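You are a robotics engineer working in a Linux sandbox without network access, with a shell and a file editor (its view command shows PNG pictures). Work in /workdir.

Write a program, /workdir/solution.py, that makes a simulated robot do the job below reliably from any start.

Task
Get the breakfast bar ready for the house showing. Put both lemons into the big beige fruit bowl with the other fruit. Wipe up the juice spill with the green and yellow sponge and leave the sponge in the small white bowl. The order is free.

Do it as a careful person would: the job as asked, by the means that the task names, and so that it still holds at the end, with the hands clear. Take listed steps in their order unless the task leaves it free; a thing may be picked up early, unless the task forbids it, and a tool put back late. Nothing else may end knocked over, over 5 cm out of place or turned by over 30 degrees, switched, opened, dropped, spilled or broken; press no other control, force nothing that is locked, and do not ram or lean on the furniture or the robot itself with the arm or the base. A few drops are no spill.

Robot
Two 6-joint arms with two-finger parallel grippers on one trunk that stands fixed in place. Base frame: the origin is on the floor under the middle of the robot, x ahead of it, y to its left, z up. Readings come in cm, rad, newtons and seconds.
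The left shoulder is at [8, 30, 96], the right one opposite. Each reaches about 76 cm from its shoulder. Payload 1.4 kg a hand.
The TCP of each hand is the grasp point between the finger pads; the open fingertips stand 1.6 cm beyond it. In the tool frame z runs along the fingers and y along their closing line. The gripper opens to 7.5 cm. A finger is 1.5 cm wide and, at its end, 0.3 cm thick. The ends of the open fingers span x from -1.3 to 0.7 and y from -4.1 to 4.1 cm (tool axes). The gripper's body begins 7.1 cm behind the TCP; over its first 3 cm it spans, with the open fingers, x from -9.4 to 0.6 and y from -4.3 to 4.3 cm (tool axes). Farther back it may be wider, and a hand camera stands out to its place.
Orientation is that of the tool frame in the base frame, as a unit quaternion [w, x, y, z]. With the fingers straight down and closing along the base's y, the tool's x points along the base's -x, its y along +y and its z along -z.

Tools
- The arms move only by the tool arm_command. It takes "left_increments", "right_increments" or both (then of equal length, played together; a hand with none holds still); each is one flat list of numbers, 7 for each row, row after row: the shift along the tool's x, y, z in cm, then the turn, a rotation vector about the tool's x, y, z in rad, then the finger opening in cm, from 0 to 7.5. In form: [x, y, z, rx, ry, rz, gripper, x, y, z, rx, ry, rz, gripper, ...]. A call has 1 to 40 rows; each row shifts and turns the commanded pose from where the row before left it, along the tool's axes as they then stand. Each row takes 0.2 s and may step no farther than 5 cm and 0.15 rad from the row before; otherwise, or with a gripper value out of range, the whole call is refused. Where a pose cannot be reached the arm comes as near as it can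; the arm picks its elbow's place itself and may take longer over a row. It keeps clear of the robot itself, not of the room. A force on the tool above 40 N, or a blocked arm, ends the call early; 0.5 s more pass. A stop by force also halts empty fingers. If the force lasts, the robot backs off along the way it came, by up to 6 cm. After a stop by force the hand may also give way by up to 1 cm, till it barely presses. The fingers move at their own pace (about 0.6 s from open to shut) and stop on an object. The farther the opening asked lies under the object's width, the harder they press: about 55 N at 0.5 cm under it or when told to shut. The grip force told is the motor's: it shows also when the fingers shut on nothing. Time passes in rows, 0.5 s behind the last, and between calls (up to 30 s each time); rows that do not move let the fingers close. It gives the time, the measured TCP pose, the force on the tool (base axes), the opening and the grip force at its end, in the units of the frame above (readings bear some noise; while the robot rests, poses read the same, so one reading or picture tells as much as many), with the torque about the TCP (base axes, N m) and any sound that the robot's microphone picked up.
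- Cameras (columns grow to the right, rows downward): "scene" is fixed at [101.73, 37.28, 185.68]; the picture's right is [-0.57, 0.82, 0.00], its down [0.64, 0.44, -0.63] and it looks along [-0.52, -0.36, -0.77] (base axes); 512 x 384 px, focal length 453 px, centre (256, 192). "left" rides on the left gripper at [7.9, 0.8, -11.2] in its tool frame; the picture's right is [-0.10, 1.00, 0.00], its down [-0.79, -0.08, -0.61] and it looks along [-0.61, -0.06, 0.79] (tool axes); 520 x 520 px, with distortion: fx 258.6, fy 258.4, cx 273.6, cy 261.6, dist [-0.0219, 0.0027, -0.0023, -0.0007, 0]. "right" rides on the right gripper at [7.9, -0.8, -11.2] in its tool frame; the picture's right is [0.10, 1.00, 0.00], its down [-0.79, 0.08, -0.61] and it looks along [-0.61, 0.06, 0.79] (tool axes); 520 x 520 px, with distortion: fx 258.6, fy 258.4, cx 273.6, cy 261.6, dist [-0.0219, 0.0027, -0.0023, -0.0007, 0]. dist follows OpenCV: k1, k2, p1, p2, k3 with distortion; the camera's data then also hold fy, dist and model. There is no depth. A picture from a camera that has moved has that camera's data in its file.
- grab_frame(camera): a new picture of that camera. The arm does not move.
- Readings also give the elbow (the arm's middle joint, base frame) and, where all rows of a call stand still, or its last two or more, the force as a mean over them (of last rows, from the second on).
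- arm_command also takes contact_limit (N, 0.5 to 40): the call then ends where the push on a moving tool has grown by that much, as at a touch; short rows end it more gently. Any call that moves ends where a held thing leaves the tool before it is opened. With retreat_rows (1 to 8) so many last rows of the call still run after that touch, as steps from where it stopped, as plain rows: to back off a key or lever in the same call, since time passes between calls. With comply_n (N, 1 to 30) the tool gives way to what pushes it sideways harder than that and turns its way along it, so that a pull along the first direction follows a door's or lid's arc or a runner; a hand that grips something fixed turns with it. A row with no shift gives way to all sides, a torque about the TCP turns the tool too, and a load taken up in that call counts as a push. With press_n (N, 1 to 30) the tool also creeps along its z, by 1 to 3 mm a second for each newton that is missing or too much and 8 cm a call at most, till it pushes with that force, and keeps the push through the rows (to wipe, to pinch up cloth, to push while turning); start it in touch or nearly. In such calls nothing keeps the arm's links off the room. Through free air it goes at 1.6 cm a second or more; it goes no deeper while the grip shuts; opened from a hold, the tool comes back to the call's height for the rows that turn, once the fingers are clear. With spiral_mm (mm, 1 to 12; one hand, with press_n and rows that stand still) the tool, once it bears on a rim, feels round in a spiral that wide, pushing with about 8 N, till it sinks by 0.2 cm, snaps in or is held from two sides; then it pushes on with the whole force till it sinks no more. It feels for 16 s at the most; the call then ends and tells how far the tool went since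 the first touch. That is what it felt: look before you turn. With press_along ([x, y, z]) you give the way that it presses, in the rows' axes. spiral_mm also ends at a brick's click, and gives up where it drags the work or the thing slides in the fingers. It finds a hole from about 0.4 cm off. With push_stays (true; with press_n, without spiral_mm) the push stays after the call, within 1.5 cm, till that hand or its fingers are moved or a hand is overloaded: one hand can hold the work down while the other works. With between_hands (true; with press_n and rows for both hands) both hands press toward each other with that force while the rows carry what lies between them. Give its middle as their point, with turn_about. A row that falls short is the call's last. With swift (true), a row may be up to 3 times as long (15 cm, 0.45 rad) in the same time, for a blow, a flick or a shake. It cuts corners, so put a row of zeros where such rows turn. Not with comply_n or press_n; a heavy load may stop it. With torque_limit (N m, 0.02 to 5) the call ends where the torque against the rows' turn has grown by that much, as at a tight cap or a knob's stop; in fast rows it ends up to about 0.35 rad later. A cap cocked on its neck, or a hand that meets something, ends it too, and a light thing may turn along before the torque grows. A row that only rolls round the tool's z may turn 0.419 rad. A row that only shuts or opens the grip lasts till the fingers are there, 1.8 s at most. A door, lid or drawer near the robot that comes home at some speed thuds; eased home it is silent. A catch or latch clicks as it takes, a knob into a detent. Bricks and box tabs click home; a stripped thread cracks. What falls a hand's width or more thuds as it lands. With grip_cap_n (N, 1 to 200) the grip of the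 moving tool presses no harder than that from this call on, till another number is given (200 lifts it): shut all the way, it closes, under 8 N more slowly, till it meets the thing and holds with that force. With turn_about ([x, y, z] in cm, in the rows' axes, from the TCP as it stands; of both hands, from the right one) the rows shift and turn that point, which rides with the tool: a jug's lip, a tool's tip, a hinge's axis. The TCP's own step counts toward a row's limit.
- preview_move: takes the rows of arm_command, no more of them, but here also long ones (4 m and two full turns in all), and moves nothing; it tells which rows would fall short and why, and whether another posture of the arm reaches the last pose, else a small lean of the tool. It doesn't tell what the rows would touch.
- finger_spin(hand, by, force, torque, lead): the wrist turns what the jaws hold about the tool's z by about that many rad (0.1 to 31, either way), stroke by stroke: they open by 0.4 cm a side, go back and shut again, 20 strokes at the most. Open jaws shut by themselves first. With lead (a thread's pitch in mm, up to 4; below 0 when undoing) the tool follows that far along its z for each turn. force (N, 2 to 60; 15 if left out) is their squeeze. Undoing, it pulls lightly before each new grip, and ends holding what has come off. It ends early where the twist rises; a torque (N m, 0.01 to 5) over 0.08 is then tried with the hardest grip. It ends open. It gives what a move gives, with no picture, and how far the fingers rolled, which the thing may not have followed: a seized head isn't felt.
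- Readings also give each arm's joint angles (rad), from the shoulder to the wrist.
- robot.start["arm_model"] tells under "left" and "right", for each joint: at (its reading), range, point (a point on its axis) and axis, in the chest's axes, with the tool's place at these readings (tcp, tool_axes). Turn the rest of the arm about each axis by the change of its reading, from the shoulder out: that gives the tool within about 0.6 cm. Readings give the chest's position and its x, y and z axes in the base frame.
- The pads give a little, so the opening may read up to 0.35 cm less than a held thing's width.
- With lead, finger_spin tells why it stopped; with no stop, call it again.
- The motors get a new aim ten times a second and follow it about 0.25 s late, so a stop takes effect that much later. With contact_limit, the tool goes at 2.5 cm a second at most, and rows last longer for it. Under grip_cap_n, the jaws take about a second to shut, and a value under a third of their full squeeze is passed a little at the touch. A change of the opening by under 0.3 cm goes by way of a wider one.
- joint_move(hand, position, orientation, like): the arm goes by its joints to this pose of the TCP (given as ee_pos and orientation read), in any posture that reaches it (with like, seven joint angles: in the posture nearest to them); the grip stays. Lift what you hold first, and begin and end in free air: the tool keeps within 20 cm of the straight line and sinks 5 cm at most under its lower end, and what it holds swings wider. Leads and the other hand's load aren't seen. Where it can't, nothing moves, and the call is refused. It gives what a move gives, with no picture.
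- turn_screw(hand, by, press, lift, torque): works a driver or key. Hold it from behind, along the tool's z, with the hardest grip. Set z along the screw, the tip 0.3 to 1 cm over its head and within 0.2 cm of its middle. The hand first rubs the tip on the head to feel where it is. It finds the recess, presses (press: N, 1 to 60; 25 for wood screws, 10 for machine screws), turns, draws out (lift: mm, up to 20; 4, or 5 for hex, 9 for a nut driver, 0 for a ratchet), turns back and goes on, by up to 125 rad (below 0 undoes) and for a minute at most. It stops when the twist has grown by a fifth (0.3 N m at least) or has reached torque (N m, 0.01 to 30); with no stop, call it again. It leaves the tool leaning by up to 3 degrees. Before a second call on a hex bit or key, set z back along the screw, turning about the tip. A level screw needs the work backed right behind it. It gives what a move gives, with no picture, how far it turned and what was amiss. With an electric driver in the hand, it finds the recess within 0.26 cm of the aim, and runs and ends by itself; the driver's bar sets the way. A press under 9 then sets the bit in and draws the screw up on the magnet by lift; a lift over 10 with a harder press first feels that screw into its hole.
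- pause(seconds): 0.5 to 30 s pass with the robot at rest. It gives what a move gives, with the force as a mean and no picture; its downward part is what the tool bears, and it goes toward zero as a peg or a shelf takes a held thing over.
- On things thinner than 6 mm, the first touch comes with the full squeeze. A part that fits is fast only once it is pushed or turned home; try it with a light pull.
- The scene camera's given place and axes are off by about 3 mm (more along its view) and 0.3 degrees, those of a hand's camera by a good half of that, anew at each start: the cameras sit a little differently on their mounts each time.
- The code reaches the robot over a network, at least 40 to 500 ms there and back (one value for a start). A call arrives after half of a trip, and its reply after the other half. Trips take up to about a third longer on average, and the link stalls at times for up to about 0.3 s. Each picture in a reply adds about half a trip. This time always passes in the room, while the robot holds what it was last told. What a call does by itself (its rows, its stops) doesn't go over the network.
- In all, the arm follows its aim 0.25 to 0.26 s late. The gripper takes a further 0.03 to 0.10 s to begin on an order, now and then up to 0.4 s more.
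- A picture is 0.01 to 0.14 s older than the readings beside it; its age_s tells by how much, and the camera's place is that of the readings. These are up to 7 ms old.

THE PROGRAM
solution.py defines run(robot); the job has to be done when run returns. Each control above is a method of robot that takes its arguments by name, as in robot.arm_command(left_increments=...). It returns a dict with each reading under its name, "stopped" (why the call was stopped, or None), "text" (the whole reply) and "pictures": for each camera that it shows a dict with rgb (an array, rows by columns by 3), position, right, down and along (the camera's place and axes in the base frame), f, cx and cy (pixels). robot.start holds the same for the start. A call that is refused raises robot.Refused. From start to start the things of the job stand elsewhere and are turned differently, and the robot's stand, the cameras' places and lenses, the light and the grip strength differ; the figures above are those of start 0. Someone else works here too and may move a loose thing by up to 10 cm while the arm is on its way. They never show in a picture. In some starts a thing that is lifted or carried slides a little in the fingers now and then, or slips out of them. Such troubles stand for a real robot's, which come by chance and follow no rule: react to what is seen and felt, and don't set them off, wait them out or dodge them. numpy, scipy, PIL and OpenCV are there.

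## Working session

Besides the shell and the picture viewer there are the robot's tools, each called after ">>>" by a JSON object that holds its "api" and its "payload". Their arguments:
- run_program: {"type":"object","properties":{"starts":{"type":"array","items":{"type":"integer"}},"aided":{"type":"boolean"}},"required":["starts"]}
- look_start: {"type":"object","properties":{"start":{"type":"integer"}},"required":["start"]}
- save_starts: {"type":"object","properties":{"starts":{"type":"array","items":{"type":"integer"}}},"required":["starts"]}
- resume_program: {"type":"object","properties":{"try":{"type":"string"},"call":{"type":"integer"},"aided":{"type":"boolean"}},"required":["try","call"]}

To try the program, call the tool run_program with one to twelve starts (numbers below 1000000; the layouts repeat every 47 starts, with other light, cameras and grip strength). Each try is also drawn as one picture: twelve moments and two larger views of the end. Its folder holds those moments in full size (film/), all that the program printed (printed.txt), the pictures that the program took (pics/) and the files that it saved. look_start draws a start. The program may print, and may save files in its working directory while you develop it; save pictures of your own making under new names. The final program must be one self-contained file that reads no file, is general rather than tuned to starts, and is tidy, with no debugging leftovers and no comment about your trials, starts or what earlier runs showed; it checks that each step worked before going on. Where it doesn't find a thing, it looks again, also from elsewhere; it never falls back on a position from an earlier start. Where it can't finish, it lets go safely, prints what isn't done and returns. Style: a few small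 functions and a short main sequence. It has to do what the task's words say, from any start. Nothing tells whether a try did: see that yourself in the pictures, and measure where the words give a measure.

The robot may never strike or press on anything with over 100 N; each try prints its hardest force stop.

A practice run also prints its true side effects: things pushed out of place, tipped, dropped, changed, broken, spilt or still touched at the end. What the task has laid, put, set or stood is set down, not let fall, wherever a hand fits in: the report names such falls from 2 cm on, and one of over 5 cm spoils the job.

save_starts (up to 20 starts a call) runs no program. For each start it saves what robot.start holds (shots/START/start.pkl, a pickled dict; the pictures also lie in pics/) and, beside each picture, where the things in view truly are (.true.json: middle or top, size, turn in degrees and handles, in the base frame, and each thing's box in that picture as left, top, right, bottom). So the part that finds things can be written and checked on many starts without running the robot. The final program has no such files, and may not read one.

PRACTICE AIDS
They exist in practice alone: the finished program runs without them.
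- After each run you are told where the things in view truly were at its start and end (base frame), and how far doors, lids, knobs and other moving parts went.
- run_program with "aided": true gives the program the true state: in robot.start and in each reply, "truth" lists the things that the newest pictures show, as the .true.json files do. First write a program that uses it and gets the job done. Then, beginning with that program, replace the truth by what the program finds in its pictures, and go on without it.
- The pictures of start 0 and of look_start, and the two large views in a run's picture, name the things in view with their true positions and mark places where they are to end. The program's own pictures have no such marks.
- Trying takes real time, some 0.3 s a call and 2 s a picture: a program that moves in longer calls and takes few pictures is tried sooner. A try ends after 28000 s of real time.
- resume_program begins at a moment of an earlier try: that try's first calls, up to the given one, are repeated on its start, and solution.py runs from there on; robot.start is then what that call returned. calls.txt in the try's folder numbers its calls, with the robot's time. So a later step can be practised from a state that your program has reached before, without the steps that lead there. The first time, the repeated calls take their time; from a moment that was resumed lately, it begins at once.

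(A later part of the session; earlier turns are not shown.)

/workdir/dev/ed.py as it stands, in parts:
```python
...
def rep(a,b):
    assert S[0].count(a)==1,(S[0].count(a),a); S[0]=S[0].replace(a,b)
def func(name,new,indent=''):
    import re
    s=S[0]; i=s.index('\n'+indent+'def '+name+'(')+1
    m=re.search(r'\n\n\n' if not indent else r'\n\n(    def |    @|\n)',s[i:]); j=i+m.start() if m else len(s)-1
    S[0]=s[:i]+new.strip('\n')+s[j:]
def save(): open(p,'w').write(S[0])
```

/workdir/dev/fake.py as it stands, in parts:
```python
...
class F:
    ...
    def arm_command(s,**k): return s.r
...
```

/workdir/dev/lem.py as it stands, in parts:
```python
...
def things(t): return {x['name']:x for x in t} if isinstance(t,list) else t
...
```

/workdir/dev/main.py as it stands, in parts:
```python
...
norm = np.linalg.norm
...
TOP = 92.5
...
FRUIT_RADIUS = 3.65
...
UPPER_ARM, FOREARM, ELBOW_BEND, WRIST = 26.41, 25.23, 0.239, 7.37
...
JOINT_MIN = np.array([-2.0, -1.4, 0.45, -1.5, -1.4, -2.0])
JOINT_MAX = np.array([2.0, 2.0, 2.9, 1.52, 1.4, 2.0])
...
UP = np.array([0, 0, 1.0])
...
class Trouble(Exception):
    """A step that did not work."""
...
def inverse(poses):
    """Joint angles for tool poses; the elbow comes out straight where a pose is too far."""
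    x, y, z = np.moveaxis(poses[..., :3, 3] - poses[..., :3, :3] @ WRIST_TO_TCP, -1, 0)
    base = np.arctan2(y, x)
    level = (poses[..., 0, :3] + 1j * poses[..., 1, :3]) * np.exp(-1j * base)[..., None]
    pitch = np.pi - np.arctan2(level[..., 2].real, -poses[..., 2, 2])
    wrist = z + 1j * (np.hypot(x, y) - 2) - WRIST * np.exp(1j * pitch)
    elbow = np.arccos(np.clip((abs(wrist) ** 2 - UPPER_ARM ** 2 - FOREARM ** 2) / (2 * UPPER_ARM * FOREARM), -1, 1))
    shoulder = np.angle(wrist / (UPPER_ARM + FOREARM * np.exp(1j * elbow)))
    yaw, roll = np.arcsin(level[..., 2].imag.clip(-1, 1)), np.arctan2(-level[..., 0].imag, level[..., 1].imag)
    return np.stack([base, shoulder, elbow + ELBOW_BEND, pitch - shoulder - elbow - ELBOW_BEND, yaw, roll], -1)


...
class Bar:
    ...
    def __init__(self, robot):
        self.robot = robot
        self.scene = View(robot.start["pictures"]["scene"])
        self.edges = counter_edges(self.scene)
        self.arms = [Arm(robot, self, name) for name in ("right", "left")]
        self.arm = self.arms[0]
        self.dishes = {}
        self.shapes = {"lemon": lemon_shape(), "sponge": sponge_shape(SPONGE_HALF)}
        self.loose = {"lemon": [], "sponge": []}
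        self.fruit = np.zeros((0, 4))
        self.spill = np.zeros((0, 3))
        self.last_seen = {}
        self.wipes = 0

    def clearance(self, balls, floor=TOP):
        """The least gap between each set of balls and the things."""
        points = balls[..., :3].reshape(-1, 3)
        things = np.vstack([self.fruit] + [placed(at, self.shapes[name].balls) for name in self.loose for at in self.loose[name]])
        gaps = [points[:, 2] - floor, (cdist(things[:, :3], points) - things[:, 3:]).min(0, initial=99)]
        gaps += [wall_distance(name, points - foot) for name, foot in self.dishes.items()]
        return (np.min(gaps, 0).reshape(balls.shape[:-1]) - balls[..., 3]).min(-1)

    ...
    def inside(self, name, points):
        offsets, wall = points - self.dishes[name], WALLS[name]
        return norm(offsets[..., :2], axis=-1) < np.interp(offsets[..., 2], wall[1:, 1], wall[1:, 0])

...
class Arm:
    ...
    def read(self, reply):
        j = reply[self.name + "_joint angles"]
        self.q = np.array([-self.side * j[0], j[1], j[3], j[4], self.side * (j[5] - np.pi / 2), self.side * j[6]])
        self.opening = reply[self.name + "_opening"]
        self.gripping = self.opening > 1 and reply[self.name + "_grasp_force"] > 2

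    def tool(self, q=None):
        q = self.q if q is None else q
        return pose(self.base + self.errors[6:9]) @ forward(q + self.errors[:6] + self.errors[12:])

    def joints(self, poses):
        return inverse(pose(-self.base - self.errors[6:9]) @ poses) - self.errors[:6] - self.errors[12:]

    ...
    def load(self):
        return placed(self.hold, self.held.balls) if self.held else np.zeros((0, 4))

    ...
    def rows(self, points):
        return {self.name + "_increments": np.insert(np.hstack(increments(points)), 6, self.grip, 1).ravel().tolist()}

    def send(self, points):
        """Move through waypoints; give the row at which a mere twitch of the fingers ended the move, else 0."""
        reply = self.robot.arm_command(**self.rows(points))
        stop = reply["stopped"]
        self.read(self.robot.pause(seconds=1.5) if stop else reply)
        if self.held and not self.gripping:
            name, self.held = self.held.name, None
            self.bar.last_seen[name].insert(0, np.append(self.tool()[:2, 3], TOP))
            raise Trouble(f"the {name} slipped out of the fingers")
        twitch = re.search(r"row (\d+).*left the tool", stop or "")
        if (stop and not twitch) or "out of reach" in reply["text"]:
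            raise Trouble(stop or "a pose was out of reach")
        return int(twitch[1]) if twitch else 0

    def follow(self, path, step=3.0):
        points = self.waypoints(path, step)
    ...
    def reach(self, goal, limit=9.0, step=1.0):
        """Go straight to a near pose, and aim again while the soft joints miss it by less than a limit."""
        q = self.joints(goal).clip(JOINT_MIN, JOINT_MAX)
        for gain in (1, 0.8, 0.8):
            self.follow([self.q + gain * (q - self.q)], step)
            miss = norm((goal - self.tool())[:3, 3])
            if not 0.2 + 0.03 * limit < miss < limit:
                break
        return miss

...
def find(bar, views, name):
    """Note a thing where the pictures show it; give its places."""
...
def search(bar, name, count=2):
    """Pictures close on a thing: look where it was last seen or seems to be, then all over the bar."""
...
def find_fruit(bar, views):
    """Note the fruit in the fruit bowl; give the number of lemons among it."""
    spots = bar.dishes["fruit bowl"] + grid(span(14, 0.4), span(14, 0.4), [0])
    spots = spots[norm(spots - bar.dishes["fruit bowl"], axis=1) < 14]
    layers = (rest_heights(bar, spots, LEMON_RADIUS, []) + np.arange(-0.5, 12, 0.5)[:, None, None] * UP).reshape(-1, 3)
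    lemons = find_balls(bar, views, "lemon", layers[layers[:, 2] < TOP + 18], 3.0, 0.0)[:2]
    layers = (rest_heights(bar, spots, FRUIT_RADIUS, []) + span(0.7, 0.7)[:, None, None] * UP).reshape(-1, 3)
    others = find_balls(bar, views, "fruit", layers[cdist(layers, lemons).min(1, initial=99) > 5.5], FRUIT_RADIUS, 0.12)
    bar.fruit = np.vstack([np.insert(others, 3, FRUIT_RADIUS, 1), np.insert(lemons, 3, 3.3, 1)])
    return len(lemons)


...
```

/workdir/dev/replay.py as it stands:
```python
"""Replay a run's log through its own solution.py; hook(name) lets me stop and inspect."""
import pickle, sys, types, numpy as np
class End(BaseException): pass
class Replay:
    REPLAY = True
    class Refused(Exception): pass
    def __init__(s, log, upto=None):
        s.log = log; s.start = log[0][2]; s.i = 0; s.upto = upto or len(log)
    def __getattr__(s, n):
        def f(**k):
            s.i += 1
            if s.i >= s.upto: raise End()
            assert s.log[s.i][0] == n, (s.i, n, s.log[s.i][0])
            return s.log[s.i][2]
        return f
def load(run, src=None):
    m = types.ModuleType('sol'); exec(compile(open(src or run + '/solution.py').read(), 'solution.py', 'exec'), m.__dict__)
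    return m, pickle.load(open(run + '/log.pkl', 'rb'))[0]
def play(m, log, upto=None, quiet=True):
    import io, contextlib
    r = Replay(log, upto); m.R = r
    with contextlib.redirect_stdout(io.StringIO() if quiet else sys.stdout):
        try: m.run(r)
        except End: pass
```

```bash
cd /workdir; sed -n 800,1120p dev/main.py; cat dev/ed.py dev/build.sh dev/show.sh
```

```text
            gaps = arm.bar.clearance(arm.body(ways, hand_balls(opening))).min(0)
            totals[part] = costs[part] + 3 * lack(gaps, 1) ** 2 + barred(gaps < -0.2)
            if load is not None:
                gaps = arm.bar.clearance(placed(ways, load)).min(0)
                totals[part] += 5 * lack(gaps, 0) ** 2 + barred(gaps < -0.5)
    best = cheapest(totals, trouble)[0]
    note("plan", costs[best], totals[best], poses[best, :3, 3], "y", poses[best, :3, 1], "z", poses[best, :3, 2], "gap", arm.bar.clearance(placed(poses[best], hand_balls(opening))))
    return poses[best]


def lemon_grasp(arm, lemon):
    """The grasp across a lemon's waist that has the most room."""
    poses = pose(lemon[:3, 3], arm.attitudes(lemon[:3, 3], 0.1)) @ pose([0.3, 0, 0])
    closing = poses[:, :3, 1]
    costs = (12 * (closing @ lemon[:3, 0]) ** 2 + 6 * closing[:, 2] ** 2 + 2 * (poses[:, 2, 2] + 0.85) ** 2
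             + 0.1 * arm.joints(poses)[:, 5] ** 2)
    return roomiest(arm, poses, costs + barred(costs > 6), OPEN, "there is no way to grip the lemon")


def lemon_release(arm):
    """The tool pose that lays the held lemon into a low hollow between the fruit."""
    bar, steps = arm.bar, span(14.5, 0.25)
    rests = rest_heights(bar, bar.dishes["fruit bowl"] + grid(steps, steps, [0]), LEMON_RADIUS, bar.fruit)
    heights = rests[:, 2].reshape(len(steps), -1)
    hollows = rests[(heights == ndimage.minimum_filter(heights, 17)).ravel() & (rests[:, 2] < TOP + 14.5)]
    hollows = hollows[np.argsort(norm(hollows - arm.base, axis=1))[:8]]
    note("hollows", (hollows - bar.dishes["fruit bowl"]).round(1).tolist())
    shifts = grid(span(0.8, 0.8), span(0.8, 0.8), [0.1, 0.6, 1.2, 2, 3])
    aims = (hollows[:, None] + shifts)[:, :, None]
    poses = pose(aims, arm.attitudes(bar.dishes["fruit bowl"], 0.25)) @ pose(-arm.hold[:3, 3])
    costs = (norm(shifts, axis=1)[:, None] ** 2 + 0.15 * (hollows[:, 2, None, None] - TOP - 11) ** 2
             + 4 * poses[..., 2, 1] ** 2 + 2 * (poses[..., 2, :3] @ arm.hold[:3, 0]) ** 2)
    level = abs(poses[..., 2, 1]) < 0.6
    return roomiest(arm, poses[level], costs[level], loosened(arm), "there is no room in the fruit bowl", arm.load())


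def sponge_holds(half):
    """Poses of the sponge in the tool frame, for grips across its width with more and more lean."""
    leans = np.arange(0.2, 1.0, 0.06)
    heights = half[2] - 2.25 + 1.6 * np.cos(leans) + 0.7 * np.sin(leans)
    return np.linalg.inv(pose(heights[:, None] * UP, turn("Y", -leans[:, None]) @ FINGERS_DOWN))


def zigzag(arm, hold, heading):
    """Tool poses that lead the sponge flat to and fro over the spill, as near as the room allows, and their cost."""
    spill, sponge = arm.bar.spill, arm.bar.shapes["sponge"]
    balls = np.vstack([hand_balls(sponge.grip), placed(hold, sponge.balls)])
    frame = pose(spill.mean(0), arm.facing(spill.mean(0)) @ turn("Z", heading))
    low, high = np.percentile(placed(np.linalg.inv(frame), spill), [0, 100], axis=0)
    size = np.maximum((high - low) / 2 + [0, 0.7, 0], [3, 2, 0])
    lanes = np.linspace(-1, 1, 2 + int(1.4 * size[1] / sponge.half[1]))
    aims = (low + high) / 2 + size * [(end * (-1) ** i, lane, 0) for i, lane in enumerate(lanes) for end in (-1, 0, 1)]

    def tools(spots):
        return frame @ pose(spots) @ np.linalg.inv(hold)

    steps = span(10, 0.7)
    spots = grid(steps, steps, sponge.half[2:])
    gaps = arm.bar.clearance(arm.body(tools(spots), balls), floor=0)
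    free = (gaps > 0.7) & arm.reaches(tools(spots), 0.5) & arm.reaches(backed(tools(spots), 7), 0.5)
    costs = (3 * (((spots - aims[:, None]) / sponge.half)[..., :2] ** 4).sum(-1) + 0.5 * lack(gaps, 2) ** 2
             + barred(~main_parts(free.reshape(len(steps), -1), 0.5).ravel()))
    corners = spots[costs.argmin(1)]
    between = arm.bar.clearance(arm.body(tools(np.linspace(corners[:-1], corners[1:], 8)), balls), floor=0)
    return tools(corners), costs.min(1).mean() + 0.2 * heading ** 2 + barred(between.min() < 0.2)


def strokes(arm, hold):
    """The cheapest zigzag of all headings, and its cost."""
    return min((zigzag(arm, hold, heading) for heading in span(1.2, 0.15)), key=lambda plan: plan[1])


def sponge_grasp(arm, sponge):
    """The grasp from which the sponge can also be led flat over the spill."""
    half = arm.bar.shapes["sponge"].half
    holds = sponge_holds(half)
    camera_heights = placed(np.linalg.inv(holds), CAMERA[None])[:, 0, 2] + half[2]
    costs = (holds[:, 2, 2] + 0.85) ** 2 + 0.3 * lack(camera_heights, 6) ** 2
    if len(arm.bar.spill):
        costs += [strokes(arm, hold)[1] for hold in holds]
    turns = grid([0, np.pi], span(0.2, 0.1), span(0.2, 0.1))
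    poses = sponge @ pose([0, 0, 0], turn("ZXZ", turns))[:, None] @ np.linalg.inv(holds)
    costs = costs + 60 * norm(turns[:, 1:], axis=1, keepdims=True) ** 2
    return roomiest(arm, poses.reshape(-1, 4, 4), costs.ravel(), OPEN, "there is no way to grip the sponge")


def sponge_release(arm):
    """The tool pose that lays the held sponge flat and low into the small bowl."""
    foot = arm.bar.dishes["small bowl"]
    shifts = grid(span(1, 1), span(1, 1), arm.held.half[2] + np.arange(2.4, 5, 0.5))[:, None]
    poses = pose(foot + shifts, arm.attitudes(foot, 0.2)) @ pose(-arm.hold[:3, 3])
    costs = shifts[..., 2] + 0.4 * norm(shifts[..., :2], axis=-1) ** 2 - 3 * (poses[..., 2, :3] @ arm.hold[:3, 2]) ** 2
    level = abs(poses[..., 2, 1]) < 0.3
    return roomiest(arm, poses[level], costs[level], loosened(arm), "there is no room in the small bowl", arm.load())


def loosened(arm):
    """The opening that just frees the held thing."""
    return min(OPEN, arm.opening + (1.2 if arm.held.name == "lemon" else 3.5))


# ---------------------------------------------------------------- taking and setting down

def check_bowls(bar, views):
    """Trouble if the pictures show that a bowl has been moved."""
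    for name, foot in list(bar.dishes.items()):
        if name != "plate" and find_dish(bar, views, name, within=13) and norm(bar.dishes[name] - foot) > 2:
            bar.last_seen[name] = [bar.dishes[name]]
            raise Trouble(f"the {name} is no longer where it was")


def approach(arm, goal):
    """Stop short of a pose, and check from there how the load sits and where the bowls stand."""
    stops = np.array([backed(goal, distance) for distance in (7, 10)])
    gaps = arm.bar.clearance(arm.body(stops))
    arm.travel(stops[(gaps.clip(0, 3) * arm.reaches(stops)).argmax()])
    view = arm.look()
    if arm.held:
        seen = fit_outline(arm.bar, [view], arm.held, [arm.tool() @ arm.hold], [0.5, 0.5, 0.5, 0.01, 0.05, 0.05], tolerance=0.17)
        if seen is not None:
            note("hold", arm.hold[:3, 3], (np.linalg.inv(arm.tool()) @ seen)[:3, 3])
            arm.hold[[0, 2], 3] = (np.linalg.inv(arm.tool()) @ seen)[[0, 2], 3]
    check_bowls(arm.bar, [view.blank_out(placed(arm.tool(), arm.load())), arm.bar.scene_view()])
    return view


def squared(hold):
    """A thing's pose in the tool frame once the pads have centred it and set it square."""
    return pose(hold[:3, 3] * [1, 0, 1], turn("Y", np.arctan2(hold[0, 2], hold[2, 2])))


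def take(arm, shape, thing, grasp, play):
    """Come up to a thing, aim again by the hand camera, grip it and lift it."""
    others = [other[:3, 3] for other in arm.bar.loose[shape.name]]
    arm.bar.last_seen[shape.name] = [thing[:3, 3], *others]
    arm.bar.use(arm)
    for distance in (3.2, 0):
        view = approach(arm, grasp) if distance else arm.look()
        seen = fit_outline(arm.bar, [view], shape, [thing], play, others)
        if seen is None or norm((seen - thing)[:3, 3]) > 1.5:
            raise Trouble(f"the {shape.name} is no longer where it was")
        thing, grasp = seen, pose((seen - thing)[:3, 3]) @ grasp
        if arm.reach(backed(grasp, distance), limit=2 + distance / 4) > 1.1:
            raise Trouble(f"the hand is held up on its way to the {shape.name}")
    arm.set_grip(shape.grip)
    if not arm.gripping:
        arm.set_grip(OPEN)
        raise Trouble(f"the fingers missed the {shape.name}")
    arm.held, arm.hold, arm.taken_at = shape, squared(np.linalg.inv(arm.tool()) @ thing), grasp
    arm.bar.last_seen[shape.name] = others
    arm.reach(backed(grasp, 7))


def take_lemon(bar):
    """Pick up the nearest lemon that a hand can grip."""
    find(bar, search(bar, "lemon", 3), "plate")
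    lemons = bar.loose["lemon"]
    choices = [(arm, lemon) for arm in bar.arms for lemon in lemons]
    for arm, lemon in sorted(choices, key=lambda choice: norm(choice[1][:3, 3] - choice[0].base)):
        bar.loose["lemon"] = [other for other in lemons if other is not lemon]
        try:
            grasp = lemon_grasp(arm, lemon)
        except Trouble:
            continue
        return take(arm, bar.shapes["lemon"], lemon, grasp, [0.3, 0.3, 0.3, 0.01, 0.02, 0.02])
    raise Trouble("neither hand can grip the lemon")


def take_sponge(bar):
    search(bar, "sponge")
    sponge = bar.loose["sponge"].pop()
    goal = bar.spill.mean(0) if len(bar.spill) else bar.dishes["small bowl"]
    arm = min(bar.arms, key=lambda arm: max(norm(goal - arm.base), norm(sponge[:3, 3] - arm.base)))
    take(arm, bar.shapes["sponge"], sponge, sponge_grasp(arm, sponge), [0.3, 0.3, 0.3, 0.003, 0.003, 0.02])


def set_down(arm, release):
    """Lower the held thing to where a tool pose was to bring it, open the fingers and draw back."""
    planned = arm.hold[:3, 3].copy()
    approach(arm, release)
    release = release @ pose(planned - arm.hold[:3, 3])
    arm.reach(backed(release, 2.5), limit=3)
    arm.reach(release, limit=0.8, step=0.5)
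    check_bowls(arm.bar, [arm.bar.scene_view()])
    opening, arm.held = loosened(arm), None
    arm.set_grip(opening)
    arm.reach(backed(release, 7))
    arm.set_grip(OPEN)


def wipe(arm, depth):
    """Lead the held sponge over the spill and back again; the soft arm presses it by aiming a depth too low."""
    path, cost = strokes(arm, arm.hold)
    note("strokes", np.arccos(-arm.hold[2, 2]), cost, path[0, :3, 1], str((placed(path, arm.hold[None, :3, 3])[:, 0, :2] - arm.bar.spill.mean(0)[:2]).round(1).tolist()).replace(" ", ""))
    if np.isinf(cost):
        set_down(arm, arm.taken_at)
        raise Trouble("the spill cannot be reached with this grip")
    approach(arm, path[0])
    arm.reach(backed(path[0], 2), limit=3)
    arm.bar.wipes += 1
    pressed = pose(-depth * UP) @ path
    arm.follow(arm.joints(np.array([path[0], *pressed, *pressed[::-1], path[0], backed(path[0], 7)])), step=1.2)


# ---------------------------------------------------------------- the job
# Each step looks at how things stand, and either says that it is done or does one round of work.

def get_ready(bar):
    """Raise the hands, calibrate each on its side of the fruit bowl, and note what stands where."""
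    find(bar, [bar.scene], "fruit bowl")
    for arm in bar.arms:
        arm.rise()
    if not find(bar, [bar.scene, bar.scene_view()], "fruit bowl"):
        search(bar, "fruit bowl")
    views = []
    for arm in bar.arms:
        bar.use(arm)
        views += arm.look_at(bar.dishes["fruit bowl"] + [-8, 30 * arm.side, 0], 12, 3)
    views.append(bar.scene_view())
    for name in ("small bowl", "plate", "lemon", "sponge", "spill"):
        find(bar, views, name)
    return all(arm.calibrated for arm in bar.arms)


def put_away_lemons(bar):
    count = find_fruit(bar, search(bar, "fruit bowl"))
    if not bar.arm.held:
        if count == 2 and not any(find(bar, bar.look_at(place), "lemon") for place in bar.last_seen["lemon"]):
            return True
        take_lemon(bar)
    set_down(bar.arm, lemon_release(bar.arm))
    return False


def wipe_up_spill(bar):
    if bar.wipes:
        views = bar.look_at(bar.spill.mean(0), radius=6)
        for view in views:
            view.free[view.masks["sponge"] | view.masks["glare"] & ~view.masks["spill"]] = 0
        unseen = ~np.any([view.sees(bar, bar.spill) for view in views], 0)
        wet = wet_points(bar, views)
        note("left over", unseen.sum(), len(wet), (cdist(wet, bar.spill).min(1) < 4).sum())
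        bar.spill = np.vstack([bar.spill[unseen], wet[cdist(wet, bar.spill).min(1) < 4]])
        if len(bar.spill) < (4 if bar.wipes > 1 else 1):
            return True
    elif not bar.arm.held:
        search(bar, "spill")
    search(bar, "small bowl")
    if not bar.arm.held:
        take_sponge(bar)
    wipe(bar.arm, min(1.2 + bar.wipes, 3.5))
    return False


def put_away_sponge(bar):
    views = search(bar, "small bowl")
    if not bar.arm.held:
        if any(norm(place - bar.dishes["small bowl"] - 4 * UP) < 2.5 for place in find(bar, views, "sponge")):
            return True
        take_sponge(bar)
    set_down(bar.arm, sponge_release(bar.arm))
    return False


def free_hands(bar):
    """Put back what a hand still holds, and draw both hands away from the things."""
    if bar.arm.held:
        set_down(bar.arm, bar.arm.taken_at)
    for arm in bar.arms:
        arm.park()
    return True


def persist(bar, step, rounds=12):
    """Repeat a step till it is done; after trouble the working hand first backs off."""
    troubled = False
    while rounds > 0:
        rounds -= 1
        try:
            note("=====", step.__name__)
            if troubled:
                troubled = False
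                with suppress(Trouble):
                    bar.arm.back_off()
            if step(bar):
                return True
        except (Trouble, bar.robot.Refused, ValueError, LookupError, cv2.error) as trouble:
            print("Trouble:", trouble)
            note("" if isinstance(trouble, Trouble) else __import__("traceback").format_exc())
            troubled = True
            rounds -= 4 if isinstance(trouble, Missing) else 0
    return False


def run(robot):
    bar = Bar(robot)
    ready = persist(bar, get_ready, 3)
    lemons = ready and persist(bar, put_away_lemons)
    free = persist(bar, free_hands, 3)
    spill = ready and free and persist(bar, wipe_up_spill)
    sponge = ready and free and persist(bar, put_away_sponge)
    free = persist(bar, free_hands, 3)
    parts = {"both lemons in the fruit bowl": lemons, "spill wiped up": spill,
             "sponge in the small bowl": sponge, "hands clear": free}
    for part, done in parts.items():
        print("Done:" if done else "NOT DONE:", part)
p='/workdir/dev/main.py'; S=[open(p).read()]
def rep(a,b):
    assert S[0].count(a)==1,(S[0].count(a),a); S[0]=S[0].replace(a,b)
def func(name,new,indent=''):
    import re
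    s=S[0]; i=s.index('\n'+indent+'def '+name+'(')+1
    m=re.search(r'\n\n\n' if not indent else r'\n\n(    def |    @|\n)',s[i:]); j=i+m.start() if m else len(s)-1
    S[0]=s[:i]+new.strip('\n')+s[j:]
def save(): open(p,'w').write(S[0])
#!/bin/bash
cd /workdir
if [ "$1" = final ]; then grep -v -E '^\s*note\(' dev/main.py > solution.py; else cat dev/main.py dev/z_debug.py > solution.py; fi
python -m py_compile solution.py && python -m pyflakes solution.py 2>/dev/null; wc -l solution.py
#!/bin/bash
# brief: show.sh 011 ; detail: show.sh 011_start3 full
for d in /workdir/runs/$1*; do echo "## $(basename $d)"
if [ -n "$2" ]; then grep -v -E "calib|jump|grab_fr|ball fruit| true |pause|^#|^\s*$" $d/printed.txt | cut -c1-200
else grep -E "FAULT|Trouble|NOT DONE|Error|File|left over|sound|heard" $d/printed.txt | cut -c1-200; fi; done
```

```bash
cd /workdir; grep -rh "out of reach" runs/02[01]*/printed.txt runs/01[789]*/printed.txt | cut -c1-600 | head -12; cat dev/z_debug.py
```

```text
#197 r n=40 t=421.1 [64.32, -5.19, 95.2] F[-4.4, -0.8, 1.7] o=4.17 g=8.3  right hand out of reach, approached as far as the arm can: row 10 (row 10: the arm is stretched; short by 1.2 cm and 0.0 rad)
Trouble: a pose was out of reach
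#201 r n=8 t=428.4 [58.49, -7.62, 94.66] F[-5.3, -1.6, 1.3] o=4.17 g=8.1  right hand out of reach, approached as far as the arm can: row 2 (row 2: the arm can't take that pose from this posture; short by 1.3 cm and 0.017 rad)
Trouble: a pose was out of reach
#205 r n=14 t=435.5 [54.25, -9.64, 94.71] F[0.0, 1.4, 4.6] o=4.17 g=7.8  right hand out of reach, approached as far as the arm can: row 2 (row 2: joint 4 at its end (1 is at the shoulder); short by 2.9 cm and 0.07 rad)
Trouble: a pose was out of reach
#206 r n=5 t=436.8 [53.82, -9.86, 94.69] F[7.7, 4.8, 7.0] o=4.17 g=8.3  right hand out of reach, approached as far as the arm can: row 2 (row 2: joint 4 at its end (1 is at the shoulder); short by 0.6 cm and 0.035 rad)
#207 r n=14 t=439.1 [50.72, -10.99, 94.89] F[-9.1, -2.0, -1.3] o=4.17 g=8.2  right hand out of reach, approached as far as the arm can: row 2 (row 2: joint 4 at its end (1 is at the shoulder); short by 2.8 cm and 0.07 rad)
Trouble: a pose was out of reach
#209 r n=1 t=441.4 [50.61, -11.25, 94.87] F[-3.0, 1.9, 4.3] o=4.17 g=7.3  right hand out of reach, approached as far as the arm can: row 1 (row 1: joint 4 at its end (1 is at the shoulder); short by 0.7 cm and 0.035 rad)
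#210 r n=12 t=444.1 [52.22, -11.2, 102.64] F[2.0, 1.2, -1.5] o=4.17 g=7.5  right hand out of reach, approached as far as the arm can: row 5 (row 5: joint 4 at its end (1 is at the shoulder); short by 1.0 cm and 0.017 rad)
Trouble: a pose was out of reach


# ================= debug
import pickle, time, traceback, copy
np.set_printoptions(precision=2, suppress=True, linewidth=200)
def note(*a):
    print('   ', *[np.round(x, 2) if isinstance(x, (float, np.floating, np.ndarray)) else x for x in a])
G = {}
class Rec:
    def __init__(s, robot):
        s.r = robot; s.start = robot.start; s.Refused = robot.Refused; s.log = [('start', {}, dict(robot.start))]
    def __getattr__(s, n):
        def f(**k):
            r = getattr(s.r, n)(**k); s.log.append((n, k, dict(r))); i = len(s.log) - 1
            if n == 'arm_command':
                h = 'left' if 'left_increments' in k else 'right'
                print(f"#{i} {h[0]} n={len(k[h+'_increments'])//7} t={r['t']} {r[h+'_ee_pos']} F{r[h+'_ft_force']} o={r[h+'_opening']} g={r[h+'_grasp_force']}", r['stopped'] or '',
                      *[l for l in r['text'].split('\n') if not l.startswith(('left_', 'right_', 't:', 'chest', 'left joints', 'right joints', 'truth', 'stopped'))])
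            elif n == 'pause':
                print(f"#{i} pause t={r['t']}", *[f"o={r[h+'_opening']} g={r[h+'_grasp_force']}" for h in ('left','right')], *[l for l in r['text'].split('\n') if 'sound' in l or 'heard' in l])
            else:
                print(f'#{i}', n, k if n == 'grab_frame' else r['text'][:80])
            return r
        return f
_follow = Arm.follow
def follow(self, path, *a, **k):
    _follow(self, path, *a, **k)
    note('q', self.q, 'true', self.tool()[:3, 3], 'lag', (self.tool() - self.tool(path[-1]))[:3, 3])
Arm.follow = follow
_look = Arm.look
def look(self):
    before = self.tool(); v = _look(self)
    note('jump', (self.tool() - before)[:3, 3], np.degrees(self.errors[:6]).round(1), self.errors[6:12].round(1), np.degrees(self.errors[12:]))
    return v
Arm.look = look
_bi = Bar.__init__
def bi(s, r): _bi(s, r); G['bar'] = s
Bar.__init__ = bi
_vi = View.__init__
def vi(s, p): _vi(s, p); s.call = len(G['r'].log) - 1; s.picture = p
View.__init__ = vi
REC = []
def _wrap(name, k):
    f0 = globals()[name]
    def f(*a, **kw):
        b = G['bar']; log = G['r'].log
        s = dict(dishes=dict(b.dishes), edges=b.edges, fruit=b.fruit.copy(), spill=b.spill.copy(), held=b.arm.held and b.arm.held.name, tool=b.arm.tool(), loose=copy.deepcopy(b.loose), truth=log[-1][2].get('truth'), call=len(log) - 1)
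        vs = [dict(picture=v.picture, pose=v.pose.copy(), free=np.packbits(v.free), call=v.call) for v in a[k]]
        r = f0(*a, **kw)
        REC.append(dict(fn=name, views=vs, args=[getattr(x, 'name', None if getattr(x, 'size', 0) > 3000 else x) for x in a[k + 1:]], result=copy.deepcopy(r), bar=s, fruit=b.fruit.copy()))
        return r
    globals()[name] = f
for _n, _i in (('find_dish', 1), ('fit_outline', 1), ('find_lemons', 1), ('find_sponge', 1), ('wet_points', 1), ('find_fruit', 1)): _wrap(_n, _i)
_run = run
def run(robot):
    r = G['r'] = Rec(robot)
    try: _run(r)
    except Exception: print(traceback.format_exc())
    finally:
        if not getattr(robot, 'REPLAY', None) is True: pickle.dump((r.log, REC), open('log.pkl', 'wb'))
        print('\n' * 3 + ' ' * 2500)
```

```bash
cd /workdir; grep -E "=====|ball fruit|ball lemon|hollows|plan|FAULT|Trouble" runs/021_start152/printed.txt | cut -c1-220 | head -70; cat dev/harvest.py; cat dev/fview.py
```

```text
    ===== get_ready
FAULTS [('lemon', 'take', 3, 0.7), ('sponge', 'look_at', 3, 0.8)]
    ball lemon [55.5 29.5 96.1] 0.52
    ball lemon [65.  27.5 95.4] 0.51
    ===== put_away_lemons
    ball fruit [ 59.2  -10.2  102.43] 0.53
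    ball fruit [73.2  1.4 99.9] 0.44
    ball fruit [ 59.2  -1.  100.4] 0.38
    ball fruit [63.2  -6.6  98.36] 0.33
    ball fruit [ 62.8    5.4  101.33] 0.33
    ball fruit [ 68.   -11.8  100.73] 0.33
    ball fruit [71.2 -5.4 97.9] 0.31
    ball fruit [67.2  0.2 96.9] 0.28
    ball lemon [55.5 29.5 96.1] 0.62
    ball lemon [64.5 27.5 96.1] 0.55
    plan 0.11 0.59 [55.18 29.3  95.99] y [0.08 0.99 0.08] z [ 0.75 -0.01 -0.66] gap 0.6
FAULT now ['lemon', 'take'] [ 52.84  29.62 103.71]
Trouble: the lemon slipped out of the fingers
    ===== put_away_lemons
    ball fruit [ 59.2  -10.2  102.43] 0.5
    ball fruit [73.2  1.4 99.9] 0.33
    ball fruit [71.6 -5.4 98.1] 0.29
    ball fruit [63.6  -6.6  98.18] 0.25
    ball fruit [ 68.4  -11.4  100.38] 0.23
    ball fruit [ 64.     5.8  101.19] 0.21
    ball fruit [66.8  0.2 97.6] 0.2
    ball fruit [ 59.2   -1.4  100.39] 0.17
    ball lemon [64.5 27.5 96.1] 0.54
    ball lemon [56.5 23.5 96.1] 0.53
    ball lemon [57.  24.  95.4] 0.53
    ball lemon [64.5 27.5 96.1] 0.52
    plan 0.73 1.3 [56.55 23.64 95.55] y [-0.69  0.72  0.04] z [ 0.57  0.58 -0.58] gap 0.56
    hollows [[-9.5, 7.0, 10.5], [-12.2, -2.5, 11.4], [3.2, 10.0, 8.5], [0.2, -1.0, 10.4], [-3.2, -12.0, 11.5], [10.2, -1.0, 8.3], [7.8, -7.5, 9.0]]
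    plan 4.74 6.99 [ 54.78  -5.16 105.55] y [ 0.68  0.6  -0.42] z [ 0.47 -0.8  -0.38] gap 0.13
    ===== put_away_lemons
    ball lemon [ 55.2   -5.   104.04] 0.15
    ball fruit [73.2  1.4 99.9] 0.33
    ball fruit [ 59.6 -10.2 102. ] 0.32
    ball fruit [71.2 -5.4 97.9] 0.3
    ball fruit [ 68.   -11.   100.64] 0.3
    ball fruit [63.6  -6.6  98.18] 0.24
    ball fruit [ 64.     5.8  101.19] 0.22
    ball fruit [66.8  0.6 97.6] 0.19
    ball lemon [64.5 27.5 96.1] 0.54
    plan 0.23 0.35 [64.45 27.18 95.77] y [-0.55  0.83 -0.08] z [ 0.64  0.36 -0.67] gap 0.8
    hollows [[-6.8, 1.8, 5.8], [3.2, 10.0, 8.5], [0.0, -1.0, 10.3], [-3.2, -12.2, 11.7], [10.0, -1.2, 8.1]]
    plan 11.86 15.23 [ 71.42   7.11 103.53] y [-0.18  0.82 -0.54] z [ 0.96  0.03 -0.28] gap -0.06
    ===== put_away_lemons
    ball lemon [ 56.    -4.6  102.78] 0.58
    ball lemon [ 71.2    7.4  102.44] 0.37
    ball fruit [ 64.     5.4  100.82] 0.46
    ball fruit [ 59.6   -9.8  102.27] 0.43
    ball fruit [ 69.6  -11.8  101.01] 0.38
    ball fruit [64.4 -7.  98.8] 0.32
    ball fruit [60.8 -1.  99.6] 0.32
    ball fruit [ 74.4    1.   100.35] 0.29
    ball fruit [68.  -0.2 97.6] 0.27
    ball fruit [72.4 -5.4 98.5] 0.26
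    ===== free_hands
    ===== wipe_up_spill
    plan 0.73 0.73 [ 51.68 -32.43  95.09] y [ 0.7   0.71 -0.01] z [ 0.48 -0.48 -0.73] gap 1.07
    ===== wipe_up_spill
    ===== put_away_sponge
FAULT now ['sponge', 'look_at'] [ 49.64 -36.66 113.02]
Trouble: the sponge slipped out of the fingers
    ===== put_away_sponge
    plan 0.0 0.0 [ 50.48 -38.75  95.12] y [ 0.92  0.4  -0.01] z [ 0.21 -0.5  -0.84] gap 1.03
    plan 1.04 1.04 [ 56.4 -53.8  97.6] y [0.43 0.9  0.  ] z [ 0.58 -0.27 -0.76] gap 1.27
    ===== put_away_sponge
    ===== free_hands
"""Replay a run and store the inputs of the finders for offline work."""
import sys; sys.path.insert(0,'/workdir/dev')
from replay import *
import copy, time
def harvest(run):
    m,log=load('/workdir/runs/'+run)
    rec=[]; B=[]
    init=m.Bar.__init__
    def bi(s,r): init(s,r); B.append(s)
    m.Bar.__init__=bi
    vi=m.View.__init__
    def v_init(s,p): vi(s,p); s.call=m.R.i; s.picture=p
    m.View.__init__=v_init
    def snap():
        b=B[0]; return dict(dishes=dict(b.dishes),edges=b.edges,fruit=b.fruit.copy(),spill=b.spill.copy(),held=b.arm.held and b.arm.held.name,tool=b.arm.tool(),loose=copy.deepcopy(b.loose),truth=log[m.R.i][2].get('truth'),call=m.R.i)
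    def sv(vs): return [dict(picture=v.picture,pose=v.pose.copy(),free=np.packbits(v.free),call=v.call) for v in vs]
    def wrap(name,vi):
        f0=getattr(m,name)
        def f(*a,**k):
            s=snap(); r=f0(*a,**k)
            rec.append(dict(fn=name,views=sv(a[vi]),args=[getattr(x,'name',x) for x in a[vi+1:]],result=r,bar=s,fruit=B[0].fruit.copy(),run=run)); return r
        setattr(m,name,f)
    for n,i in (('find_rim',0),('fit_outline',1),('find_lemons',1),('find_sponge',1),('wet_points',1),('find_fruit',1)): wrap(n,i)
    play(m,log)
    pickle.dump(rec,open('/workdir/runs/'+run+'/rec.pkl','wb'))
    print(run,len(rec),m.R.i,len(log))
def module():
    m=types.ModuleType('cur'); m.note=lambda *a: None
    exec(compile(open('/workdir/dev/main.py').read(),'main.py','exec'),m.__dict__); return m
def revive(m,r):
    b=m.Bar.__new__(m.Bar); b.__dict__.update(copy.deepcopy(r['bar'])); vs=[]; b.shapes={'lemon':m.lemon_shape(),'sponge':m.sponge_shape(m.SPONGE_HALF)}
    for d in r['views']:
        v=m.View(d['picture']); v.pose=d['pose']; v.free=np.unpackbits(d['free']).reshape(v.free.shape); v.call=d['call']; vs.append(v)
    return b,vs
def recs(run): return pickle.load(open('/workdir/runs/'+run+'/log.pkl','rb'))[1]
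def logs(run): return pickle.load(open('/workdir/runs/'+run+'/log.pkl','rb'))[0]
def overlay(m,v,mask,pts=None):
    import cv2
    im=v.rgb.copy(); M=v.masks[mask]
    im[M&~m.ndimage.binary_erosion(M)]=(255,0,255)
    im[v.free==0]=im[v.free==0]*0.6
    if pts is not None:
        for p in v.project(np.reshape(pts,(-1,3))): cv2.circle(im,p.clip(-9,999).astype(int).tolist(),1,(0,0,255),-1)
    out=np.zeros((520,520,3),np.uint8); out[:im.shape[0],:im.shape[1]]=im
    cv2.putText(out,str(v.call),(5,15),0,0.5,(0,255,255)); return out
def sheet(ims,cols,size=400,path='/tmp/m.png'):
    import cv2
    ims=[cv2.resize(i,(size,size),interpolation=cv2.INTER_AREA) for i in ims]
    ims+=[0*ims[0]]*(-len(ims)%cols)
    cv2.imwrite(path,np.vstack([np.hstack(ims[i:i+cols]) for i in range(0,len(ims),cols)])[...,::-1])
np.set_printoptions(precision=2,suppress=True,linewidth=200)
if __name__=='__main__':
    for r in sys.argv[1:]: harvest(r)
import sys; sys.path.insert(0,'/workdir/dev')
from harvest import *
m=module(); run=sys.argv[1]; fn=sys.argv[2]; mask=sys.argv[3]
rs=[r for r in recs(run) if r['fn']==fn]; ims=[]
print([r['bar']['call'] for r in rs])
for i in sys.argv[4:]:
    r=rs[int(i)]; b,vs=revive(m,r)
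    ims+=[overlay(m,v,mask,r['fruit'][:,:3] if fn=='find_fruit' else None) for v in vs]
sheet(ims,min(len(ims),3),460)
```

```bash
cd /workdir/dev; cat > /tmp/fr.py <<'E'
import sys,glob,os; sys.path.insert(0,'/workdir/dev')
from harvest import *
from scipy.spatial.distance import cdist
for d in sorted(glob.glob('/workdir/runs/01[789]_*')+glob.glob('/workdir/runs/021_*')):
    run=os.path.basename(d)
    try: L,R=pickle.load(open(d+'/log.pkl','rb'))
    except Exception as e: print(run,e); continue
    tr=L[0][2].get('truth')
    rs=[r for r in R if r['fn']=='find_fruit']
    out=[]; prev=None
    for r in rs:
        f=r['fruit']; o=f[f[:,3]>3.5,:3]
        s=str(len(o))
        if prev is not None and len(prev):
            mi=cdist(prev,f[:,:3]).min(1,initial=99)
            if (mi>5.5).any(): s+='+%s'%(prev[mi>5.5].round(0).tolist())
            o=np.vstack([o,prev[mi>5.5]])
        prev=o; out.append(s)
    names=[t['name'] for t in tr] if tr and isinstance(tr,list) else (list(tr) if tr else None)
    print(run,out, sum(1 for n in names if any(k in n for k in ('apple','orange','peach','pear','plum'))) if names else None)
print(names)
E
python /tmp/fr.py
```

```text
017_start4 ['8', '8', '8'] 1
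017_start49 ['8', '8', '7+[[62.0, 15.0, 102.0]]'] 1
017_start54 ['8', '8', '7+[[62.0, 15.0, 102.0]]'] 1
017_start6 ['8', '8', '8'] 0
017_start61 ['8', '8', '7+[[63.0, 10.0, 102.0]]'] 5
017_start96 ['8', '8', '8'] 1
018_start10011 ['8', '8', '8'] 5
018_start14622 ['8', '8', '6+[[54.0, 9.0, 98.0], [61.0, 9.0, 97.0]]'] 3
018_start1983 ['8', '8', '8'] 6
018_start235144 ['8', '7+[[64.0, 4.0, 100.0]]', '7+[[64.0, 4.0, 100.0]]'] 4
018_start3025 ['8', '8', '8'] 2
018_start365527 ['8', '8', '7+[[62.0, -0.0, 98.0]]'] 0
018_start417754 ['8', '8', '8'] 1
018_start42545 ['8', '8', '7+[[54.0, 16.0, 98.0]]'] 3
018_start61 ['8', '8', '7+[[63.0, 10.0, 102.0]]'] 5
018_start705012 ['8', '8', '7+[[55.0, 16.0, 98.0]]'] 2
018_start92920 ['8', '8', '8'] 5
018_start940533 ['8', '8', '8'] 2
019_start127765 ['8', '8', '8'] 5
019_start147630 ['8', '8', '7'] 4
019_start15089 ['8', '8', '6+[[64.0, 16.0, 102.0]]'] 1
019_start1983 ['8', '7+[[55.0, 3.0, 100.0]]', '7+[[55.0, 3.0, 100.0]]'] 6
019_start208872 ['8', '8', '8'] 1
019_start26096 ['8', '8', '8'] 5
019_start3634 ['8', '8', '8'] 1
019_start365527 ['8', '8', '8'] 0
019_start464179 ['8', '8', '9'] 1
019_start564060 ['8', '8', '8'] 1
019_start58004 ['8', '8', '8'] 0
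019_start760474 ['8', '8', '8'] 5
021_start142 ['8', '8', '8', '8'] 5
021_start144 ['8', '8', '8'] 4
021_start145 ['8', '8', '8', '8'] 1
021_start147 ['8', '8', '8'] 0
021_start148 ['8', '8', '8', '8'] 1
021_start151 ['8', '8', '8', '7+[[53.0, 18.0, 98.0]]'] 3
021_start152 ['8', '8', '7+[[59.0, -1.0, 100.0]]', '8'] 4
021_start154 ['8', '8', '8', '8+[[58.0, 4.0, 98.0]]'] 1
021_start155 ['8', '8', '8'] 5
021_start157 ['8', '8', '8', '7+[[61.0, 11.0, 98.0]]'] 2
['lemon', 'fruit bowl', 'lemon', 'sponge', 'cereal bowl', 'side plate', 'orange', 'apple']
```

```bash
cd /workdir/dev; cp main.py old/main_021.py; cat > /tmp/e.py <<'E'
from ed import *
# 1 floor until the survey is finished
rep("        self.wipes = 0\n", "        self.wipes = 0\n        self.floor = TOP + 7  # the hands stay above this till the bar has been surveyed\n")
rep("def clearance(self, balls, floor=TOP):", "def clearance(self, balls, floor=True):")
rep('''"""The least gap between each set of balls and the things."""''', '''"""The least gap between each set of balls and the things, with or without the counter."""''')
rep("gaps = [points[:, 2] - floor, (cdist", "gaps = [points[:, 2] - floor * self.floor, (cdist")
S[0]=S[0].replace("floor=0)", "floor=False)")
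rep('''        find(bar, views, name)
    return all(arm.calibrated for arm in bar.arms)''', '''        find(bar, views, name)
    if not all(arm.calibrated for arm in bar.arms):
        raise Trouble("a hand camera cannot make out the counter")
    bar.floor = TOP
    return True''')
# 2 near misses
func('send', '''
    def send(self, points):
        """Move through waypoints; where a twitch of the fingers or a near miss ends the move, give the one to go on with."""
        reply = self.robot.arm_command(**self.rows(points))
        stop = reply["stopped"]
        self.read(self.robot.pause(seconds=1.5) if stop else reply)
        if self.held and not self.gripping:
            name, self.held = self.held.name, None
            self.bar.last_seen[name].insert(0, np.append(self.tool()[:2, 3], TOP))
            raise Trouble(f"the {name} slipped out of the fingers")
        trifle = re.search(r"row (\\d+).*(?:left the tool|(short by 0\\.))", stop or reply["text"])
        if not trifle and (stop or "out of reach" in reply["text"]):
            raise Trouble(stop or "a pose was out of reach")
        return int(trifle[1]) + bool(trifle[2]) if trifle else None
''', '    ')
# 3 full stretch
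rep("(2 * UPPER_ARM * FOREARM), -1, 1))", "(2 * UPPER_ARM * FOREARM), -1, 0.987))")
rep("the elbow comes out straight where", "the elbow comes out nearly straight where")
rep("q = self.joints(goal).clip(JOINT_MIN, JOINT_MAX)", "q = np.minimum(self.joints(goal), JOINT_MAX)")
# 4 sponge in bowl
rep('''if any(norm(place - bar.dishes["small bowl"] - 4 * UP) < 2.5 for place in find(bar, views, "sponge")):''',
    '''if any(bar.inside("small bowl", place) and place[2] < TOP + 7 for place in find(bar, views, "sponge")):''')
# 5 hidden fruit
rep('''    bar.fruit = np.vstack([np.insert(others''', '''    before = bar.fruit[bar.fruit[:, 3] == FRUIT_RADIUS, :3]
    misses = cdist(before, np.vstack([others, lemons])).min(1, initial=99)
    if 2 * (misses < 2).sum() > len(before):  # the fruit lies as before, so what seems gone is only hidden
        others = np.vstack([others, before[misses > 5.5]])
    bar.fruit = np.vstack([np.insert(others''')
save()
E
python /tmp/e.py 2>&1 || PYTHONPATH=. python /tmp/e.py; ./build.sh; diff old/main_021.py main.py | head -80
```

```text
Traceback (most recent call last):
  File "/tmp/e.py", line 1, in <module>
    from ed import *
ModuleNotFoundError: No module named 'ed'
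1174 solution.py
172c172
<     """Joint angles for tool poses; the elbow comes out straight where a pose is too far."""
---
>     """Joint angles for tool poses; the elbow comes out nearly straight where a pose is too far."""
178c178
<     elbow = np.arccos(np.clip((abs(wrist) ** 2 - UPPER_ARM ** 2 - FOREARM ** 2) / (2 * UPPER_ARM * FOREARM), -1, 1))
---
>     elbow = np.arccos(np.clip((abs(wrist) ** 2 - UPPER_ARM ** 2 - FOREARM ** 2) / (2 * UPPER_ARM * FOREARM), -1, 0.987))
314a315
>         self.floor = TOP + 7  # the hands stay above this till the bar has been surveyed
316,317c317,318
<     def clearance(self, balls, floor=TOP):
<         """The least gap between each set of balls and the things."""
---
>     def clearance(self, balls, floor=True):
>         """The least gap between each set of balls and the things, with or without the counter."""
320c321
<         gaps = [points[:, 2] - floor, (cdist(things[:, :3], points) - things[:, 3:]).min(0, initial=99)]
---
>         gaps = [points[:, 2] - floor * self.floor, (cdist(things[:, :3], points) - things[:, 3:]).min(0, initial=99)]
442c443
<         """Move through waypoints; give the row at which a mere twitch of the fingers ended the move, else 0."""
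---
>         """Move through waypoints; where a twitch of the fingers or a near miss ends the move, give the one to go on with."""
450,451c451,452
<         twitch = re.search(r"row (\d+).*left the tool", stop or "")
<         if (stop and not twitch) or "out of reach" in reply["text"]:
---
>         trifle = re.search(r"row (\d+).*(?:left the tool|(short by 0\.))", stop or reply["text"])
>         if not trifle and (stop or "out of reach" in reply["text"]):
453c454
<         return int(twitch[1]) if twitch else 0
---
>         return int(trifle[1]) + bool(trifle[2]) if trifle else None
471c472
<         q = self.joints(goal).clip(JOINT_MIN, JOINT_MAX)
---
>         q = np.minimum(self.joints(goal), JOINT_MAX)
786a788,791
>     before = bar.fruit[bar.fruit[:, 3] == FRUIT_RADIUS, :3]
>     misses = cdist(before, np.vstack([others, lemons])).min(1, initial=99)
>     if 2 * (misses < 2).sum() > len(before):  # the fruit lies as before, so what seems gone is only hidden
>         others = np.vstack([others, before[misses > 5.5]])
858c863
<     gaps = arm.bar.clearance(arm.body(tools(spots), balls), floor=0)
---
>     gaps = arm.bar.clearance(arm.body(tools(spots), balls), floor=False)
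863c868
<     between = arm.bar.clearance(arm.body(tools(np.linspace(corners[:-1], corners[1:], 8)), balls), floor=0)
---
>     between = arm.bar.clearance(arm.body(tools(np.linspace(corners[:-1], corners[1:], 8)), balls), floor=False)
1021c1026,1029
<     return all(arm.calibrated for arm in bar.arms)
---
>     if not all(arm.calibrated for arm in bar.arms):
>         raise Trouble("a hand camera cannot make out the counter")
>     bar.floor = TOP
>     return True
1057c1065
<         if any(norm(place - bar.dishes["small bowl"] - 4 * UP) < 2.5 for place in find(bar, views, "sponge")):
---
>         if any(bar.inside("small bowl", place) and place[2] < TOP + 7 for place in find(bar, views, "sponge")):
```

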